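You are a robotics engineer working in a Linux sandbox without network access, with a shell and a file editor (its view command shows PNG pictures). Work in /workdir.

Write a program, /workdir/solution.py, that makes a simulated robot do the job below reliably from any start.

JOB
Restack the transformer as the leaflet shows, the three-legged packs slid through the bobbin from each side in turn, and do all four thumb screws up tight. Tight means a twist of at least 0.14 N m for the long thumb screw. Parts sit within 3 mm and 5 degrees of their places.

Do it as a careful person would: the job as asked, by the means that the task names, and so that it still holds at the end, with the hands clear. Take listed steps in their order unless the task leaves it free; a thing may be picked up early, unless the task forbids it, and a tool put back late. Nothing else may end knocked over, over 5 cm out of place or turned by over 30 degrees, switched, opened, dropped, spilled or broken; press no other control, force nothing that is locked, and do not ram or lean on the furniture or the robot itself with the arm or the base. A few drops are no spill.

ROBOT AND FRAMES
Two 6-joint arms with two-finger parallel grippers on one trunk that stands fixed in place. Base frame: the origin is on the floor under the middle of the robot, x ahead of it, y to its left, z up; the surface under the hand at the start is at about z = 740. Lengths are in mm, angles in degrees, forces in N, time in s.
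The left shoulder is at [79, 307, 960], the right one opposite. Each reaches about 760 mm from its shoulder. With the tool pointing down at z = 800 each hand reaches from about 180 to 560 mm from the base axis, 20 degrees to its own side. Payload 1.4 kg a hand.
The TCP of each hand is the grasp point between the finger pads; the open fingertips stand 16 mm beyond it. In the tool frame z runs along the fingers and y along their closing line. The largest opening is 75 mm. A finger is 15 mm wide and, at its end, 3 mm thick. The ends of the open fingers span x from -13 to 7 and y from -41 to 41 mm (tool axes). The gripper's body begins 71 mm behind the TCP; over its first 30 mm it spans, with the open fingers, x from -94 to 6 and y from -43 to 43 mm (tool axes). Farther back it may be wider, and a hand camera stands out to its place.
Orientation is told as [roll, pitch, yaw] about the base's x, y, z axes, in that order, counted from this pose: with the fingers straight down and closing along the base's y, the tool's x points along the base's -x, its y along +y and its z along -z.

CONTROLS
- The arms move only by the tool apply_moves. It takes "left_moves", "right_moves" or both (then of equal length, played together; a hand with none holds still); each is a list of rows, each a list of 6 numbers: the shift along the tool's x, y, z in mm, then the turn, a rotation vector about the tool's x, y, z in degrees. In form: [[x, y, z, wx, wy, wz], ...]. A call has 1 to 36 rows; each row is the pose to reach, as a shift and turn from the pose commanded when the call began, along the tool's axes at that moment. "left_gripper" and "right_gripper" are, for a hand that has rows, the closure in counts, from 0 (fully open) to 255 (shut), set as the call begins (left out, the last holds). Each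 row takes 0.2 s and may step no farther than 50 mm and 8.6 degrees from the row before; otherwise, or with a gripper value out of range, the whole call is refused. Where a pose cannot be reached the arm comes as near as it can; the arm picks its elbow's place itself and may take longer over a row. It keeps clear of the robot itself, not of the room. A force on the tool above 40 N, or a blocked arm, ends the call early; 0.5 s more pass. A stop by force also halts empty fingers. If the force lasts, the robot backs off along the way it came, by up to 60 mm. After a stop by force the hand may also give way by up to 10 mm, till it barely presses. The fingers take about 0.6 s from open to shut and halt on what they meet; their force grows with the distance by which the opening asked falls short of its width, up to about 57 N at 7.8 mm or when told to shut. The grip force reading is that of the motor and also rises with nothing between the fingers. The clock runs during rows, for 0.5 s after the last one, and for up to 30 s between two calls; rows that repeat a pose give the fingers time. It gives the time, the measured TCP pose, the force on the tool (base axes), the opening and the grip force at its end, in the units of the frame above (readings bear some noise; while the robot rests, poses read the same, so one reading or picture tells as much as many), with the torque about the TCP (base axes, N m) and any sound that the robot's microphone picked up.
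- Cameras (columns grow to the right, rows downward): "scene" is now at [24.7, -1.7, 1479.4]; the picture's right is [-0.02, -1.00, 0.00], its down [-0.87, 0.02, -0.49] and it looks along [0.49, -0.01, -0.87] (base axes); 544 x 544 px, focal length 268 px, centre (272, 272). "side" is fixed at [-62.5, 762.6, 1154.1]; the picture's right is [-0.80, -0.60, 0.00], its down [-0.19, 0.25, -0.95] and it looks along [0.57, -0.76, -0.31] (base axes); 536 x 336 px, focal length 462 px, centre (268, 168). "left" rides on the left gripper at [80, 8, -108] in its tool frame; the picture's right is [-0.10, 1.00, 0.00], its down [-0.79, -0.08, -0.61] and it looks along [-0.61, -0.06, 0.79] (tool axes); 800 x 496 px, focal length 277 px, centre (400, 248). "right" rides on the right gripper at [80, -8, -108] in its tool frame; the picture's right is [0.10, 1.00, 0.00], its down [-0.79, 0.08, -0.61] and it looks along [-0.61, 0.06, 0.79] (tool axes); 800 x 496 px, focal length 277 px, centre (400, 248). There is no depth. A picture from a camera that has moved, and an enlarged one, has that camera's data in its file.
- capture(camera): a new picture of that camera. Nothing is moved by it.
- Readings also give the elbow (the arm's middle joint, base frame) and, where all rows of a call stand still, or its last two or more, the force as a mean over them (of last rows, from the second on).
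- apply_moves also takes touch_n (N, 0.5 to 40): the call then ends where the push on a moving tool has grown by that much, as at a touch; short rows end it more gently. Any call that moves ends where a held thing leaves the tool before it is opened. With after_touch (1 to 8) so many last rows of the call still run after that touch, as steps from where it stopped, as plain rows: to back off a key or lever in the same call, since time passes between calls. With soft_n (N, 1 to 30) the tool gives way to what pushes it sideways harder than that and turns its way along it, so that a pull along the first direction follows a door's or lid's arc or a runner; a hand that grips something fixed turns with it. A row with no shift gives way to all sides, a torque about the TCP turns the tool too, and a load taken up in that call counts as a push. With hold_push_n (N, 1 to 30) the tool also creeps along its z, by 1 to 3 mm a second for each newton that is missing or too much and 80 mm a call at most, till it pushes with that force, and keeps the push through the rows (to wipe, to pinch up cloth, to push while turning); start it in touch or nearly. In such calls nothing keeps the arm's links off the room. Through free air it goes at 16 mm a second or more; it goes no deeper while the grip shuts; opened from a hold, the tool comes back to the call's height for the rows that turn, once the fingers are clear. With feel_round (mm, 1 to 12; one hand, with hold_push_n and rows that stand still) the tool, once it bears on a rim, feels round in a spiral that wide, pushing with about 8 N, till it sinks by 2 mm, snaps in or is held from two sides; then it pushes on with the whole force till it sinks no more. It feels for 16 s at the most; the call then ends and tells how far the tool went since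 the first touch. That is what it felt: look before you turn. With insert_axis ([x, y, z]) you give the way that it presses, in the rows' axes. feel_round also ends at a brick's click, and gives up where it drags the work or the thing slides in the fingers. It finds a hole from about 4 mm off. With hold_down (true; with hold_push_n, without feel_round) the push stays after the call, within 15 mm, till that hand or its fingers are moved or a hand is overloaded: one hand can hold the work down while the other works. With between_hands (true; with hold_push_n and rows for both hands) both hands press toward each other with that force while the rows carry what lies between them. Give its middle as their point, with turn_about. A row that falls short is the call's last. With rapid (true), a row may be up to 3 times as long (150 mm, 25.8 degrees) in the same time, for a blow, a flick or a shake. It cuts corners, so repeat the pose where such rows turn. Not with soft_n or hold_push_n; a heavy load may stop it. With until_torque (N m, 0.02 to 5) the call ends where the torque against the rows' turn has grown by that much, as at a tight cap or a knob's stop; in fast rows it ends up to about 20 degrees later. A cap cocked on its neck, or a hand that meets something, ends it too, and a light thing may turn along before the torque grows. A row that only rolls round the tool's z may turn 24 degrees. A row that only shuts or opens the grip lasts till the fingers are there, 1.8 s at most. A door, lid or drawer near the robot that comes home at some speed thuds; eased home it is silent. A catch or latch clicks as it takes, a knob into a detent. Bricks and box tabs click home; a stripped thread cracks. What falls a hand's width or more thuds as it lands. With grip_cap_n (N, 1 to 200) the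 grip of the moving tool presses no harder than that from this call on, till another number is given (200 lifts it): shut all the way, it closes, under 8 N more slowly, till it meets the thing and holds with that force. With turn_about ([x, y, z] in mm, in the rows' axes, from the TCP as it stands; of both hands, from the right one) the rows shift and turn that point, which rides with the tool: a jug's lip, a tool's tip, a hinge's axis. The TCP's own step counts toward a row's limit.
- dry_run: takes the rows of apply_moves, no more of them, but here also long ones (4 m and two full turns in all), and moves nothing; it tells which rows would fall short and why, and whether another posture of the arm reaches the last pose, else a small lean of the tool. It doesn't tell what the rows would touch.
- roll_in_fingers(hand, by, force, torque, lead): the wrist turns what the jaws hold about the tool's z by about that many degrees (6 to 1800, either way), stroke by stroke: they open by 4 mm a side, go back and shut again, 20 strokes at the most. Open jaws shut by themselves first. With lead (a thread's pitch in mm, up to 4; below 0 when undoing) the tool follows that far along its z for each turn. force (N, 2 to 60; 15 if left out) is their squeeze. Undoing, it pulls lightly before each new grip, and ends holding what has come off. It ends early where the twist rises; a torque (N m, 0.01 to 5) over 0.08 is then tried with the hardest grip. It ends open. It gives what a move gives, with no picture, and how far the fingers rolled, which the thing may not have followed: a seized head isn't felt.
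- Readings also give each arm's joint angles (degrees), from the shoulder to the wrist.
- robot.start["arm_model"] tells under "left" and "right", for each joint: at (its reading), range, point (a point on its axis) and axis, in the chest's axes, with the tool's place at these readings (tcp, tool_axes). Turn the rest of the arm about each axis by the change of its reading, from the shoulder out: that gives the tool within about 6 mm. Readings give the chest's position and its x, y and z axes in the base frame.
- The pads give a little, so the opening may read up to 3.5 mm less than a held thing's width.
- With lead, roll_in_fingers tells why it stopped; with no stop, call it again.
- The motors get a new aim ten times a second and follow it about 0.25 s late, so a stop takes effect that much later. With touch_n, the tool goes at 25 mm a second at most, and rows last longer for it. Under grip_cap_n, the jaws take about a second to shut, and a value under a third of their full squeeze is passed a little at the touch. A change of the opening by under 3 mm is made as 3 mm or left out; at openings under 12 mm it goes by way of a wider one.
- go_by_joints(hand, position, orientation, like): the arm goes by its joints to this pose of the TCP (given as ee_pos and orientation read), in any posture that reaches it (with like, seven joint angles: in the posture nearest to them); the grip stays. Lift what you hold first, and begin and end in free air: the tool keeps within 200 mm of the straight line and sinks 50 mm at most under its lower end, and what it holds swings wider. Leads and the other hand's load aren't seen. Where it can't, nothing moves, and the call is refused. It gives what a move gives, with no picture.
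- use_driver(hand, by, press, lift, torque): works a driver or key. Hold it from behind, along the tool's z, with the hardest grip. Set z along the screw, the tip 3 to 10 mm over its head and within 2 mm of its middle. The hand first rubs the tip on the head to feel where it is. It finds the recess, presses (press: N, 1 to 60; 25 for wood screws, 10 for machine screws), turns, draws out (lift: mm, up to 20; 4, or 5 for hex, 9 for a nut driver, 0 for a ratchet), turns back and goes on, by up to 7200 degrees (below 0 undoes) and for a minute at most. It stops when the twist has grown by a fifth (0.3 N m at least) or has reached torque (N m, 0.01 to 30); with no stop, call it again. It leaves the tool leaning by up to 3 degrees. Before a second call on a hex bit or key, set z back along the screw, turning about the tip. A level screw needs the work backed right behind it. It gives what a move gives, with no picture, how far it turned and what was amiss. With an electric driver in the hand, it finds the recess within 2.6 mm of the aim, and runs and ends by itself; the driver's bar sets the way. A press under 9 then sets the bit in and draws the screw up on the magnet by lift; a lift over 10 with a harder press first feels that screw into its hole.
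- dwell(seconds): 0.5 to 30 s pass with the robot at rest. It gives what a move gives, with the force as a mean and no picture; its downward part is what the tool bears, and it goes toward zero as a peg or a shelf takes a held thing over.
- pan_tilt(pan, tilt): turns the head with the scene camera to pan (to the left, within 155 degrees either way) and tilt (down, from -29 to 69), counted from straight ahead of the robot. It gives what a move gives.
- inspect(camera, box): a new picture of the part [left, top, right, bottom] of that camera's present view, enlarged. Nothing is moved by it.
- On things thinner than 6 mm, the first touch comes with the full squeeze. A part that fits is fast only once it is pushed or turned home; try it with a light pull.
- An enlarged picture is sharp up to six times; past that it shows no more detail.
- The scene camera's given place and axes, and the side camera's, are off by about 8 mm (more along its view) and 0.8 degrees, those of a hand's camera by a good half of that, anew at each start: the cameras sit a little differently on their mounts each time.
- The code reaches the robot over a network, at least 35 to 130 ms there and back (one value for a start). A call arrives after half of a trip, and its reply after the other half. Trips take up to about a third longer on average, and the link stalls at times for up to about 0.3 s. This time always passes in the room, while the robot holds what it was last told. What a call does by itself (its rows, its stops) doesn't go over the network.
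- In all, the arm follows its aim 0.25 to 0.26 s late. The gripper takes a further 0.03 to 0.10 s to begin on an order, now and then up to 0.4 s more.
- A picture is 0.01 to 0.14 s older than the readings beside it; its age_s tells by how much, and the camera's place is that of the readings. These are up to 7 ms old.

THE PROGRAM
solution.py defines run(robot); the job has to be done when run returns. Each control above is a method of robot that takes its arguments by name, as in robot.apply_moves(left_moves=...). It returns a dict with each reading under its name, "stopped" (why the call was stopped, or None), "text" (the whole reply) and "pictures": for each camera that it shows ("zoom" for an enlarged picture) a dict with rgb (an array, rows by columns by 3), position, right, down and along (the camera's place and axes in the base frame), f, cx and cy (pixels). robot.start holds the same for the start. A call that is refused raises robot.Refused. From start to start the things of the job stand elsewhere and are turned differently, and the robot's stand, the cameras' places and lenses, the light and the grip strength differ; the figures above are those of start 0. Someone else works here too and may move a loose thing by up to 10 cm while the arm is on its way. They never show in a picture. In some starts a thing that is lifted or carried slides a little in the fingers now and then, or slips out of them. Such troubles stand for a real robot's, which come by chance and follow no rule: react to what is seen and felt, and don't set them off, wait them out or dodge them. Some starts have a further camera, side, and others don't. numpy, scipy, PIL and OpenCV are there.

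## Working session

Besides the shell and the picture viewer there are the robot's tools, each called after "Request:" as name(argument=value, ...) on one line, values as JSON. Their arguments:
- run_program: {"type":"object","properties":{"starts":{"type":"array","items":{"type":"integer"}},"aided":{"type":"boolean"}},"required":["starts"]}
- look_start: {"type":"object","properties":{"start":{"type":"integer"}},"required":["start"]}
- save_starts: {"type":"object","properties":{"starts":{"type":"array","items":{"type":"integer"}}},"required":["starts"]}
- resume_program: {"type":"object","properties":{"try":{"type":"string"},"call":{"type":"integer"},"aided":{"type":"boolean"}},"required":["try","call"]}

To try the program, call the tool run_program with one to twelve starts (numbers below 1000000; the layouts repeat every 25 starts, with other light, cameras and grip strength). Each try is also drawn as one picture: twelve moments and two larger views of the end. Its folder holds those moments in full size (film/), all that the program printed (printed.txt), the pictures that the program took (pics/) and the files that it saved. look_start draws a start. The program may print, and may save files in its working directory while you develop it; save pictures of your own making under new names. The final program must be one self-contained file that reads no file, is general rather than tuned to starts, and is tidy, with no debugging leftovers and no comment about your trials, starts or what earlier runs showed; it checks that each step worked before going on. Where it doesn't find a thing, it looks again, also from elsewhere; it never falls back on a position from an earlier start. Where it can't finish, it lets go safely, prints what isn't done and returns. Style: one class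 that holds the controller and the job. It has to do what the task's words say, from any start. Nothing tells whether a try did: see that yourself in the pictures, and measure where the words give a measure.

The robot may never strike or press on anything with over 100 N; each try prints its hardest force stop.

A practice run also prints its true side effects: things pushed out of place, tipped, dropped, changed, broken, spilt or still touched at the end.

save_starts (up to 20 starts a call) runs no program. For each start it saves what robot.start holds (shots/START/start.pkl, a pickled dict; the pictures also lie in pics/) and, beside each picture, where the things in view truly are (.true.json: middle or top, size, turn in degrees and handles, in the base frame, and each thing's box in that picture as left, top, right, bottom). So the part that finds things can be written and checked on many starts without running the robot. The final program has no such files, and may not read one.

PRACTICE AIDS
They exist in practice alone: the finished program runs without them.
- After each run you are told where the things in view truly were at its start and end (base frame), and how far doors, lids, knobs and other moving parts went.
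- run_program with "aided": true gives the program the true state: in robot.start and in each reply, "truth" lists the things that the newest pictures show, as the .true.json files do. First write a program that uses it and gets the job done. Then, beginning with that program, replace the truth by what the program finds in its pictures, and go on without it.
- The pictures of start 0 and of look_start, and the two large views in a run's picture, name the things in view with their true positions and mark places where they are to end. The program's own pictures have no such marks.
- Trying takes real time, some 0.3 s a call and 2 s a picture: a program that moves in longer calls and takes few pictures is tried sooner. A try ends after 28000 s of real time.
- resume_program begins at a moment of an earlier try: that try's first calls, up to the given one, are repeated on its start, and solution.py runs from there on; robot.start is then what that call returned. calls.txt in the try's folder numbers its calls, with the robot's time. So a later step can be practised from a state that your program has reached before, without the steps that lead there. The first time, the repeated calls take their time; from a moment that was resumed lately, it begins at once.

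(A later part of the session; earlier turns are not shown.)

```bash
cd /workdir && wc -l src/*.py && cat src/job.py
```

```text
   112 src/devtail.py
   560 src/job.py
   555 src/job2.py
   422 src/job3.py
   150 src/kin.py
   361 src/parts.py
   410 src/vis.py
  2570 total


class Restacker:
    """The controller of the two arms, and the job of restacking the transformer."""

    def __init__(self, robot):
        self.robot, self.reply, self.mishaps = robot, robot.start, (RuntimeError, ValueError, robot.Refused)
        pictures = robot.start["pictures"]
        self.command = {h: read_pose(self.reply, h) for h in SIDE}
        self.in_step = {h: False for h in SIDE}
        self.mounts = {h: inv(self.command[h]) @ camera_pose(pictures[h]) for h in SIDE}
        self.lenses = {c: make_view(pictures[c], ORIGIN) for c in ("left", "right", "scene")}
        self.scene_pose = ORIGIN
        self.foot_guess = pose(None, [460, 30, TABLE_HEIGHT - TABLE_Z])
        self.errors = np.zeros(len(ERROR_SPREAD))
        self.sightings = {h: [] for h in SIDE}
        self.finger_fits = {}
        self.fix = {h: ORIGIN for h in SIDE}
        self.slack = {h: np.zeros(6) for h in SIDE}
        self.play = {h: 0.0 for h in SIDE}
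        self.things, self.ghosts, self.failed_grips, self.rails, self.board, self.work = [], [], [], [], ORIGIN, FOOT
        self.leaflet = pose(None, (FAR_X - 80, 0, TABLE_Z))
        self.held, self.retreat, self.ready = None, None, False

    # ------------------------------------------------------------ where the hands truly are
    def own_errors(self, hand, errors=None):
        """Joint offsets (6), the camera mount's error (6) and the sag of the joints that bear weight (4)."""
        errors = self.errors if errors is None else errors
        return errors[6:22] if hand == "left" else errors[22:38]

    def foot_pose(self, errors=None):
        return twisted(self.foot_guess, (self.errors if errors is None else errors)[:6])

    def mount(self, hand, errors=None):
        return twisted(self.mounts[hand], self.own_errors(hand, errors)[6:12])

    def joint_errors(self, hand, q, errors=None):
        own, a = self.own_errors(hand, errors), np.radians(q)
        forearm, wrist = a[..., 1] + a[..., 2] - 0.24, a[..., 1] + a[..., 2] + a[..., 3]
        load = np.stack([np.sin(a[..., 1]) - 0.7, np.sin(forearm) - 0.9, np.sin(wrist), np.cos(a[..., 4])], -1)
        offsets = np.zeros(np.shape(q)) + own[:6]
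        offsets[..., 1:5] += own[12:16] * load
        return offsets

    def modelled(self, hand, q, errors=None):
        """The tool's pose in the work's frame at these joint readings."""
        return inv(self.foot_pose(errors)) @ forward(hand, q + self.joint_errors(hand, q, errors))

    def joints(self, hand):
        """The joint readings, the first with its gear's play taken up."""
        return inverse(hand, read_pose(self.reply, hand)) + [self.play[hand], 0, 0, 0, 0, 0]

    def tool_pose(self, hand):
        return self.fix[hand] @ self.modelled(hand, self.joints(hand))

    def joints_for(self, hand, T):
        q = inverse(hand, self.foot_pose() @ inv(self.fix[hand]) @ T)
        return q - self.joint_errors(hand, q)

    def opening(self, hand):
        return self.reply[hand + "_opening"]

    def calibrate(self):
        """Solves for the arms' and cameras' errors from all sightings of the foot and of the fingers."""
        def misses(errors):
            out = [errors / ERROR_SPREAD]
            for hand, seen in self.sightings.items():
                if seen:
                    T = self.modelled(hand, np.array([s["q"] for s in seen]), errors) @ self.mount(hand, errors)
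                    T = T @ np.array([s["foot"] for s in seen])
                    out.append(np.einsum("nij,nj->ni", np.array([s["weight"] for s in seen]), np.c_[T[:, :3, 3], rotvec(T)]).ravel())
                if hand in self.finger_fits:
                    tool_in_camera, weight = self.finger_fits[hand]
                    out.append(weight @ twist(self.mount(hand, errors) @ tool_in_camera, ORIGIN))
            return np.concatenate(out)

        for step in range(3):
            r = misses(self.errors)
            J = np.array([misses(self.errors + 1e-3 * e) - r for e in np.eye(len(self.errors))]).T / 1e-3
            w = np.ones(len(r)) if step == 0 else 1 / np.sqrt(1 + (r / 2) ** 2)
            w[:len(self.errors)] = 1
            self.errors = self.errors - np.linalg.solve(J.T @ (J * w[:, None]), J.T @ (w * r))
        self.fix = {h: ORIGIN for h in SIDE}

    def add_sighting(self, hand, view, fit):
        q = self.joints(hand)
        T = self.modelled(hand, q + np.vstack([np.zeros(6), np.diag(JOINT_PLAY)]))
        T = T[1:] @ inv(T[0])
        play = np.c_[T[:, :3, 3], rotvec(T)]
        spread = np.linalg.inv(fit["info"]) + play.T @ play + np.diag([0.15, 0.15, 0.15, 0.05, 0.05, 0.05]) ** 2
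        self.sightings[hand].append({"q": q, "foot": inv(view["T"]) @ fit["T"], "weight": np.linalg.cholesky(np.linalg.inv(spread)).T})
        self.calibrate()

    # ------------------------------------------------------------ motion
    def send(self, hand, angles, **options):
        """Plays rows of joint commands; tells whether all of them were played."""
        commands, link, speed = [self.command[hand]], self.joints(hand)[0], 0.0
        for q in np.clip(angles, LIMITS[:, 0] + 2, LIMITS[:, 1]):
            start, end = commands[-1], forward(hand, q)
            d = twist(end, start)
            n = int(max(np.linalg.norm(d[:3]) / 49, np.linalg.norm(d[3:]) / 8.55) / (3 if options.get("rapid") else 1)) + 1
            commands += [between(start, end, k / n) for k in range(1, n + 1)]
            moved = np.clip(link, q[0] - LAG[0], q[0] + LAG[0]) - link
            link, speed = link + moved, moved if abs(moved) > 0.01 else speed
        link += 2 * BACKLASH * np.sign(speed) * np.clip(2 * abs(speed) - 0.8, 0, 1)
        for i in range(1, len(commands), 36):
            back = inv(self.command[hand])
            rows = [[float(v) for v in twist(back @ T, ORIGIN)] for T in commands[i:i + 36]]
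            self.reply = self.robot.apply_moves(**{hand + "_moves": rows}, **options)
            self.command[hand] = commands[i:i + 36][-1]
            if self.reply["stopped"] or "out of reach" in self.reply["text"]:
                log('STOP', self.reply["stopped"], self.reply["text"][:300].replace('\n', ' | '), np.round(self.joints(hand)))  #D
                self.command[hand], self.in_step[hand], self.play[hand] = read_pose(self.reply, hand), False, 0.0
                return False
        self.play[hand] = float(np.clip(link - inverse(hand, read_pose(self.reply, hand))[0], -BACKLASH, BACKLASH))
        return True

    def follow(self, hand, path, **options):
        """Leads the joints through the readings, each commanded ahead by as much as friction holds it back."""
        if (path[-1] < LIMITS[:, 0] + 2).any() or (path[-1] > LIMITS[:, 1]).any():
            raise RuntimeError("a pose is out of the %s arm's reach" % hand)
        angles, q = [], self.joints(hand)
        lead = np.clip(inverse(hand, self.command[hand]) - self.slack[hand] - q, -LAG, LAG)
        for goal in path:
            lead, q = np.clip(lead + 10 * (goal - q), -LAG, LAG), goal
            angles.append(q + lead + self.slack[hand])
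        return self.send(hand, angles, **options)

    def glide(self, hand, *poses, step=12.0, **options):
        """Moves the tool through the poses on straight lines."""
        path = [self.tool_pose(hand)]
        for end in poses:
            start = path[-1]
            d = twist(end, start)
            n = int(max(np.linalg.norm(d[:3]) / step, np.linalg.norm(d[3:]) / 8)) + 1
            path += [between(start, end, k / n) for k in range(1, n + 1)]
        if not self.follow(hand, self.joints_for(hand, np.array(path[1:])), **options):
            raise RuntimeError("the %s arm was stopped: %s" % (hand, self.reply["stopped"]))

    def resume_step(self, hand):
        """Gives the arm an absolute command, so that the commanded pose is known again."""
        if not self.in_step[hand]:
            T = read_pose(self.reply, hand)
            try:
                self.reply = self.robot.go_by_joints(hand=hand, position=self.reply[hand + "_ee_pos"],
                                                     orientation=self.reply[hand + "_orientation"])
            except self.robot.Refused:
                log('REFUSED resume')  #D
                return
            self.command[hand], self.in_step[hand] = T, True

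    def swing(self, hand, *joint_goals):
        """Moves the joints evenly through the given readings; with a load, the slower wrist is led ahead."""
        path = [self.joints(hand)]
        for goal in joint_goals:
            T = forward(hand, np.linspace(path[-1], goal, 21))
            shift = np.linalg.norm(np.diff(T[:, :3, 3], axis=0), axis=1).max()
            angle = np.linalg.norm(rotvec(T[1:] @ np.linalg.inv(T[:-1])), axis=1).max()
            n = int(20 * max(shift / (30 if self.holds(hand) else 45), angle / 8.2)) + 1
            path += list(np.linspace(path[-1], goal, n + 1)[1:])
        self.slack[hand], path = np.zeros(6), np.array(path + path[-1:])
        path[1:, :3] -= WRIST_LAG * self.holds(hand) * np.diff(path[:, :3], axis=0)
        if not self.follow(hand, path[1:]):
            raise RuntimeError("the %s arm was stopped: %s" % (hand, self.reply["stopped"]))

    def miss(self, hand, T, marks):
        """How far, along each axis, the tool's marks are at the most from where T puts them."""
        return np.abs(move(T, marks) - move(self.tool_pose(hand), marks)).max(0)

    def learn(self, hand, T):
        """Corrects the later commands by the miss of a move to T; a small miss is mostly chance."""
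        size = np.linalg.norm(twist(T, self.tool_pose(hand))) ** 2
        change = 0.8 * size / (size + 0.6) * (self.joints_for(hand, T) - self.joints(hand))
        self.slack[hand] = np.clip(self.slack[hand] + change, -SLACK_LIMIT, SLACK_LIMIT)

    def approach(self, hand, T, run_up, tolerance, marks=FINGER_MARKS, tries=4):
        """Comes to a pose from one side, anew till the tool's marks rest within the tolerance; tells whether they do."""
        start = shifted(T, run_up)
        for attempt in range(tries):
            self.glide(hand, start, start, between(start, T, 0.4), between(start, T, 0.75), T)
            self.learn(hand, T)
            if (self.miss(hand, T, marks) < tolerance).all():
                return True
        return False

    def jaws(self, hand, opening, rows=None, **options):
        """Opens or shuts the fingers, the joints commanded to where they rest."""
        rows = rows or 1 + int(abs(opening - self.opening(hand)) / 25)
        self.send(hand, [self.joints(hand) + self.slack[hand]] * rows, **closure(hand, opening), **options)
        return self.opening(hand)

    # ------------------------------------------------------------ room to move
    def holds(self, hand):
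        return self.held is not None and self.held["hand"] == hand

    def hand_items(self, hand, T=None):
        """The hand's shape and that of its load, with their poses."""
        T = self.tool_pose(hand) if T is None else T
        load = [(self.held["kind"], T @ self.held["grip"])] if self.holds(hand) else []
        return [(hand_shape(round(self.opening(hand))), T)] + load

    def arm_points(self, hand, q):
        links = move(inv(self.foot_pose()), forward(hand, q, links=True))
        return np.vstack([np.linspace(a, b, 6) for a, b in zip(links[1:], links[2:])])

    def arm_solids(self, hand, T):
        """The solids of the hand, its fingers near shut, and of its arm, with the tool at T."""
        links = [(corners + p, planes - np.outer(planes[:, :3] @ p, [0, 0, 0, 1]))
                 for p in self.arm_points(hand, self.joints_for(hand, T)) for corners, planes in LINK["solids"]]
        return moved_solids(T, hand_shape(HEAD_WIDTH)["solids"]) + links

    def pose_of(self, thing):
        return self.tool_pose(thing["hand"]) @ thing["grip"] if thing is self.held else thing["T"]

    def items(self, *without):
        return [(t["kind"], self.pose_of(t)) for t in self.things if not any(t is other for other in without)]

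    def surroundings(self, hand=None, without=None):
        """All that a hand must keep off, the other arm too if the hand is named; the floors count a little lower than they are."""
        items = [(model, lifted(self.board, -1.0)) for model in (TABLE, FIXTURE)] + [(LEAFLET, self.board @ self.leaflet)]
        items += [(self.work, ORIGIN), (MAST, inv(self.foot_pose()))] + self.rails + self.items(without, self.held)
        if hand:
            other = OTHER[hand]
            items += self.hand_items(other) + [(LINK, pose(None, p)) for p in self.arm_points(other, self.joints(other))]
        return bulk(items)

    def room_at(self, hand, body, T, world, far=15.0):
        """The clearance of the hand and the arm with the tool at T."""
        arm = gap(self.arm_points(hand, self.joints_for(hand, T)), world, 45 + far) - 45
        return min(clearance(body, T, world, far), arm)

    def within_reach(self, hand, T, inward=0):
        """The joints for a pose, which is drawn toward the shoulder and turned as far as the arm needs."""
        back = unit(np.r_[move(inv(self.foot_pose()), [60, 300 * SIDE[hand], 0])[:2] - T[:2, 3], 0])
        q = self.joints_for(hand, np.array([shifted(T, d * back) for d in range(inward, inward + 150, 2)]))
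        return np.clip(q[np.argmax(q[:, 2] > 25)], LIMITS[:, 0] + 4, LIMITS[:, 1] - 2)

    def glide_near(self, hand, T, step):
        """Moves the tool to a pose, or as near to it as the arm reaches."""
        self.glide(hand, self.fix[hand] @ self.modelled(hand, self.within_reach(hand, T)), step=step)

    def route(self, hand, goal, margin):
        """By how much the best way to the goal's readings keeps the margin from all obstacles, and its joint goals."""
        world, body = self.surroundings(hand), bulk(self.hand_items(hand, ORIGIN))
        ends = [self.joints(hand), goal]
        poses = [self.fix[hand] @ self.modelled(hand, q) for q in ends]
        needs = [min(margin, clearance(body, T, world, margin) - 1.5) for T in poses]
        best = None
        for height, inward in ((-99, 0), (50, 0), (80, 0), (110, 0), (140, 30), (180, 60), (220, 120)):
            path = list(ends)
            for T in poses:
                if T[2, 3] < height - 10:
                    path.insert(len(path) - 1, self.within_reach(hand, lifted(T, height - T[2, 3]), inward))
            steps = np.vstack([np.linspace(a, b, int(np.abs(b - a).max() / 4 + np.abs(b - a)[:3].max() / 2) + 2) for a, b in zip(path, path[1:])])
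            worst = margin
            for q, T in zip(steps, self.fix[hand] @ self.modelled(hand, steps)):
                need = min([margin] + [n + 0.15 * np.linalg.norm(twist(T, end)) for n, end in zip(needs, poses)])
                worst = min(worst, clearance(body, T, world, margin) - need, gap(self.arm_points(hand, q), world, 60) - 45, trunk_gap(q) - 10)
< truncated lines 268-331 >
...ile in row]) for row in tiles]))
        return make_view(whole, self.scene_pose, self.cover("scene"))

    def viewpoints(self, hand, target, distances, heights=(35, 50, 65, 80)):
        """Reachable tool poses from which the hand's camera looks at the target past its fingers."""
        poses = []
        for height in heights:
            for heading in range(0, 360, 20):
                towards = turn("z", heading) @ turn("y", height)
                for spin in (0, 45, -45, 90, -90):
                    R = towards @ turn("x", spin) @ turn("y", -76) @ DOWN
                    poses += [pose(R, target - d * towards[:, 0] - R @ self.mount(hand)[:3, 3]) for d in distances]
        poses = np.array(poses)
        q = self.joints_for(hand, poses)
        return poses[reserve(q) > 6], q[reserve(q) > 6]

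    def viewpoint(self, hand, points, cost, distances=(190, 240), blockers=(), margin=20.0, heights=(35, 50, 65, 80)):
        """The cheapest free pose for a look at the points; cost takes the sight line's direction and the joint angles."""
        target = points.mean(0)
        world, body = self.surroundings(hand), bulk(self.hand_items(hand, ORIGIN))
        poses, q = self.viewpoints(hand, target, distances, heights)
        eyes = (poses @ self.mount(hand))[:, :3, 3]
        costs = np.array([cost(unit(target - eye), angles) + np.linalg.norm(target - eye) / 200 for eye, angles in zip(eyes, q)])
        best, choice = np.inf, None
        for i in np.argsort(costs):
            if costs[i] >= best:
                break
            total = costs[i] + 8 * hidden(points, eyes[i], in_line(blockers, eyes[i], target, 50)).mean()
            if total < best and self.room_at(hand, body, poses[i], world, margin) > margin - 0.01:
                best, choice = total, poses[i]
        return choice

    def part_solids(self, *without):
        return [s for model, T in self.items(*without) for s in moved_solids(T, model["solids"])]

    def fixed_solids(self):
        return self.work["solids"] + moved_solids(self.board, RACK_SHAPE["solids"])

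    def known_solids(self, without=None):
        return self.fixed_solids() + self.part_solids(without)

    def fit_foot(self, view, radius):
        """Where the foot shows in the view, at most radius mm from where it should; once all the screws are in, they help."""
        view, screws = crop(view, ORIGIN[:3, 3], 130, self.part_solids()), self.placed(SCREW)
        model = joined([(STACK, ORIGIN)] + [(SCREW, t["T"]) for t in screws], view, ORIGIN) if len(screws) == SCREW["count"] else self.work
        spread = np.array([0.5, 0.5, 0.5, 0.12, 0.12, 0.15]) * radius
        guesses = [ORIGIN]
        if radius > 12:
            guesses = [pose(turn("z", yaw), step * unit(view["T"][:3, 3])) for yaw in (-6, -3, 0, 3, 6) for step in (-12, 0, 12)]
        starts = search(model, guesses, view, radius, grain=1.0 if radius > 12 else 0.6, keep=3 if radius > 12 else 1)
        reaches = (3, 2, 1.5, 1, 0.6, 0.4, 0.3) if radius > 5 else (1.5, 1, 0.6, 0.4, 0.3)
        fits = [refine(model, T, [view], spread, ORIGIN, reaches) for T in starts + ([ORIGIN] if radius < 12 else [])]
        return max(fits, key=lambda fit: fit["match"], default={"match": 0.0, "count": 0, "T": ORIGIN})

    def fit_foot_on_board(self, view, guesses, radius):
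        """Where the foot stands near the guesses, in a view of the scene camera."""
        view = crop(view, guesses[0][:3, 3], 130 + radius, self.part_solids())
        fits = [refine(self.work, T, [view], (3, 3, 0.3, 0.05, 0.05, 1.5), None, (3, 2, 1.2, 0.8, 0.6))
                for T in guesses[:1] + search(self.work, guesses, view, radius, True, 0.8, 2)]
        return max(fits, key=lambda fit: evidence(fit) - min(15, 4 * np.linalg.norm(fit["T"][:3, 3] - guesses[0][:3, 3])))

    def follow_foot(self, view):
        """Takes the work's frame along if the foot has been shifted on the board."""
        fit = self.fit_foot_on_board(view, [pose(turn("z", yaw)) for yaw in (0, 4, -4)], 10)
        for uv in () if trusted(fit) else blobs(view, "blue", 110, ORIGIN[:3, 3])[:2]:
            place = on_level(view, uv, PLATE_Z) * [1, 1, 0]
            fit = max(fit, self.fit_foot_on_board(view, [pose(turn("z", yaw), place) for yaw in range(-40, 41, 4)], 65), key=evidence)
        log('  foot', round(fit["match"], 2), fit["count"], twist(fit["T"], ORIGIN))  #D
        x, y, _, _, _, yaw = twist(fit["T"], ORIGIN)
        if trusted(fit) and np.linalg.norm([x, y, 1.5 * yaw]) > 1.8:
            shift = pose(turn("z", yaw), (x, y, 0))
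            self.foot_guess = twisted(self.foot_pose() @ shift, -self.errors[:6])
            self.scene_pose, self.board, self.fix = inv(shift) @ self.scene_pose, inv(shift) @ self.board, {h: ORIGIN for h in SIDE}
            self.rails = [(model, inv(shift) @ T) for model, T in self.rails]
            for thing in self.things:
                thing["T"] = thing["T"] if thing["placed"] else inv(shift) @ thing["T"]
            view["T"], view["cover"] = self.scene_pose, self.cover("scene")

    def anchor(self, hand, view, T):
        """Corrects the hand's pose, and the view's, by the pose T at which the work was seen."""
        self.fix[hand] = inv(T) @ self.fix[hand]
        view["T"], view["cover"] = self.eye(hand), self.cover(hand)

    def find_foot(self):
        """Finds the foot with the scene camera, which sets the work's frame."""
        for pan, tilt in ((0, 58), (12, 52), (-12, 64)):
            self.reply = self.robot.pan_tilt(pan=pan, tilt=tilt)
            picture = self.robot.capture(camera="scene")["pictures"]["scene"]
            camera = camera_pose(picture)
            whole = make_view(picture, camera)
            for uv in blobs(whole, "blue", 110, self.foot_guess[:3, 3])[:4]:
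                place = on_level(whole, uv, TABLE_HEIGHT - TABLE_Z + PLATE_Z) - [0, 0, PLATE_Z]
                self.scene_pose = inv(pose(None, place)) @ camera
                view = dict(self.picture("scene", FOOT["points"], 75), cover=[])
                starts = search(FOOT, [pose(turn("z", yaw)) for yaw in range(-12, 13, 4)], view, 70, grain=1.2, keep=4)
                fit = max((refine(FOOT, T, [view], (20, 20, 20, 0.6, 0.6, 2), None, (3, 2, 1.5, 1, 0.6, 0.4)) for T in starts),
                          key=lambda item: item["match"], default={"match": 0.0})
                log('foot', place, fit["match"])  #D
                if fit["match"] > 0.55:
                    self.scene_pose = inv(fit["T"]) @ self.scene_pose
                    middle = project(whole, place + fit["T"][:3, 3])[0]
                    self.foot_guess = pose(turn("z", rotvec(fit["T"])[2]), on_level(whole, middle, place[2]))
                    return
        raise RuntimeError("the transformer's foot was not found")

    def survey(self):
        """Looks over the whole board with the scene camera, the arms out of the way."""
        self.park_both()
        view = self.overview()
        self.follow_foot(view)
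        self.leaflet = inv(self.board) @ find_leaflet(view)
        self.notice(view, 6, KINDS)

    def settled(self, kind, T, view):
        """A part's seen pose, right way up and moved along the line of sight till it rests on its floor or its rails."""
        if kind is SCREW:
            return rested_screw(T, view["T"][:3, 3], self.board, self.board @ self.leaflet)
        T = max((T @ twin for twin in kind["twins"]), key=lambda twin: round(twin[2, 2], 3))
        floors = floor_height(move(T, kind["points"]), self.board, 1.5)
        if kind["rails"] and T[2, 2] > 0.98 and np.ptp(floors) == 0:
            T = pose(turn("z", bearing(T[:3, 0])), T[:3, 3])
        height, ray = (move(T, kind["points"])[:, 2] - floors).min(), unit(T[:3, 3] - view["T"][:3, 3])
        to_rails = min((np.linalg.norm((T - R)[:2, 3]) for _, R in self.rails), default=0)
        if kind["rails"] and (to_rails < 8 or height > RAIL_HEIGHT / 2 and (to_rails < 25 or len(self.rails) < 8)):
            height -= RAIL_HEIGHT
        return shifted(T, ray * height / max(-ray[2], 0.5)) if abs(height) < 6 else T

    def refit(self, thing, view, radius):
        """The score and the pose of a loose part's fit near its known pose."""
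        kind, T = thing["kind"], thing["T"]
        guesses = [pose(turn("z", yaw) @ T[:3, :3], T[:3, 3]) for yaw in ((-7, -3, 0, 3, 7) if radius > 6 else (-2.5, 0, 2.5))]
        tilt = 0.5 if kind["rails"] and T[2, 2] == 1 else 5.0
        fit = fit_part(kind, guesses, crop(view, T[:3, 3], 75 + radius, self.known_solids(thing)), radius, (4, 4, 2, tilt, tilt, 8))
        log('  refit', kind["name"], round(fit["score"], 2), fit["count"], twist(fit.get("T", T), T))  #D
        if not fit["count"] or in_leaflet(kind, fit, self.board @ self.leaflet):
            return 0.0, T
        return fit["score"], self.settled(kind, fit["T"], view)

    def in_view(self, thing, view):
        """The share of the part that the view should show."""
        points = move(thing["T"], thing["kind"]["points"][::4])
        uv, depth = project(view, points)
        inside = (depth > 20) & (uv > 0).all(1) & (uv < view["rgb"].shape[1::-1]).all(1)
        blockers = in_line(view["cover"] + self.known_solids(thing), view["T"][:3, 3], thing["T"][:3, 3], 65)
        return float((inside & ~hidden(points, view["T"][:3, 3], blockers)).mean())

    def missing(self, kind):
        return 0 if self.work is STACK and kind["rails"] else kind["count"] - sum(t["kind"] is kind for t in self.things)

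    def notice(self, view, radius, kinds):
        """Brings the list of loose parts up to date with a view."""
        for thing in [t for t in self.things if not t["placed"] and t is not self.held]:
            share = self.in_view(thing, view)
            if share > 0.45:
                score, T = self.refit(thing, view, radius)
                if score > LIKELY:
                    thing["T"] = T
                elif share > 0.75:
                    self.things = [t for t in self.things if t is not thing]
        self.discover(view, kinds)

    def discover(self, view, kinds):
        """Lists the missing parts that a view shows; a place where a part was sought in vain counts for less."""
        for kind in kinds:
            for fit in find_parts(kind, view, self.known_solids(), self.missing(kind), self.board, self.board @ self.leaflet) if self.missing(kind) else ():
                T = self.settled(kind, fit["T"], view)
                doubt = sum(np.linalg.norm(T[:3, 3] - place) < 15 for place in self.ghosts)
                others = [item for item in self.items() if not item[0] is kind is SCREW]
                overlap = -gap(move(T, kind["points"]), bulk([(self.work, ORIGIN), (RACK_SHAPE, self.board)] + others), 1)
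                listed = any(model is kind and np.linalg.norm((other - T)[:3, 3]) < 9 for model, other in self.items())
                log('  found', kind["name"], round(fit["score"], 2), twist(T, ORIGIN), doubt, round(overlap, 1), self.missing(kind))  #D
                if self.missing(kind) and fit["score"] - 0.08 * doubt > LIKELY and overlap < 1.8 and not listed:
                    self.things.append({"kind": kind, "T": T, "placed": False, "failures": doubt})
        keep(self, view, 'notice')  #D

    def calibrate_fingers(self, hand):
        """Finds the fingers in their own camera's pictures, at two openings."""
        T, known = ORIGIN, np.diag(1 / np.array([6, 6, 8, 0.7, 0.7, 0.7]) ** 2)
        for opening in (40, 75):
            outline = finger_outline(self.jaws(hand, opening, 4))
            view = self.picture(hand, move(self.tool_pose(hand), outline["points"]), 14)
            view["T"], view["cover"] = self.mount(hand), []
            starts = [T]
            if opening < 75:
                starts = search(outline, [pose(None, step * unit(view["T"][:3, 3])) for step in (-10, -5, 0, 5, 10)], view, 14, keep=4)
            fit = max((refine(outline, start, [view], known, T, (2.5, 1.6, 1, 0.6, 0.4, 0.3)) for start in starts), key=lambda item: item["match"])
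            log(hand, 'fingers', round(fit["match"], 2), twist(fit["T"], ORIGIN))  #D
            if fit["match"] < 0.45:
                return
            T, known = fit["T"], fit["info"]
        spread = np.linalg.inv(known) + np.diag([0.1, 0.1, 0.1, 0.2, 0.1, 0.1]) ** 2
        self.finger_fits[hand] = inv(self.mount(hand)) @ T, np.linalg.cholesky(np.linalg.inv(spread)).T
        self.calibrate()

    def calibrate_arm(self, hand):
        """Looks at the foot from several postures, each as unlike the earlier ones as can be."""
        tried, frame = [], np.array([(x, y, 0.0) for x in (-30, 0, 30) for y in (-25, 0, 25)])

        def cost(direction, q):
            if not tried:
                return np.abs(q[3:] - [45, 90, 0]).sum() / 40 + abs(direction[2] + 0.85)
            strain = np.maximum(np.abs(q[3:] - [50, 90, 0]) - [45, 40, 100], 0).sum()
            return (strain - min(np.linalg.norm((q - other) * [2, 2, 1, 1, 1.3, 0.5]) for other in tried)) / 25

        while len(self.sightings[hand]) < 5 and len(tried) < 9:
            first = len(self.sightings[hand]) < 2
            T = self.viewpoint(hand, frame, cost, (240,) if first else (200,), self.part_solids(), 45 if first else 25, (50, 65, 80))
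            if T is None:
                break
            self.travel(hand, T, 40 if first else 25)
            tried.append(self.joints(hand))
            if hand not in self.finger_fits:
                self.calibrate_fingers(hand)
            view = self.picture(hand, FOOT["points"], 30 if first else 10)
            fit = self.fit_foot(view, 35 if first else 14)
            log(hand, 'sight', round(fit["match"], 2), twist(fit["T"], ORIGIN), tried[-1].round())  #D
            if fit["match"] > 0.55:
                self.add_sighting(hand, view, fit)
        if len(self.sightings[hand]) < 3:
            raise RuntimeError("the %s hand's camera doesn't find the foot" % hand)
        self.park(hand)

    def set_up(self):
        """Finds the foot, the board and the parts, and learns the errors of the arms and their cameras."""
        self.park_both()
        if not self.rails:
            self.find_foot()
            view = self.overview()
            fit = refine(joined([(FOOT, ORIGIN), (FIXTURE, ORIGIN)], view, ORIGIN), ORIGIN, [view], (2, 2, 4, 0.6, 0.6, 0.6), None, (5, 3, 2, 1.2, 0.8))
            log('survey', fit["match"], twist(fit["T"], ORIGIN))  #D
            if fit["match"] > 0.4:
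                view["T"] = self.scene_pose = inv(fit["T"]) @ self.scene_pose
            self.leaflet = find_leaflet(view)
            self.notice(view, 6, KINDS)
            self.rails = [(t["kind"]["rails"], pose(turn("z", bearing(t["T"][:3, 0])), (*t["T"][:2, 3], BOARD_Z + 11)))
                          for t in self.things if t["kind"]["rails"]]
        for hand in SIDE:
            self.calibrate_arm(hand)
        self.ready = True
```

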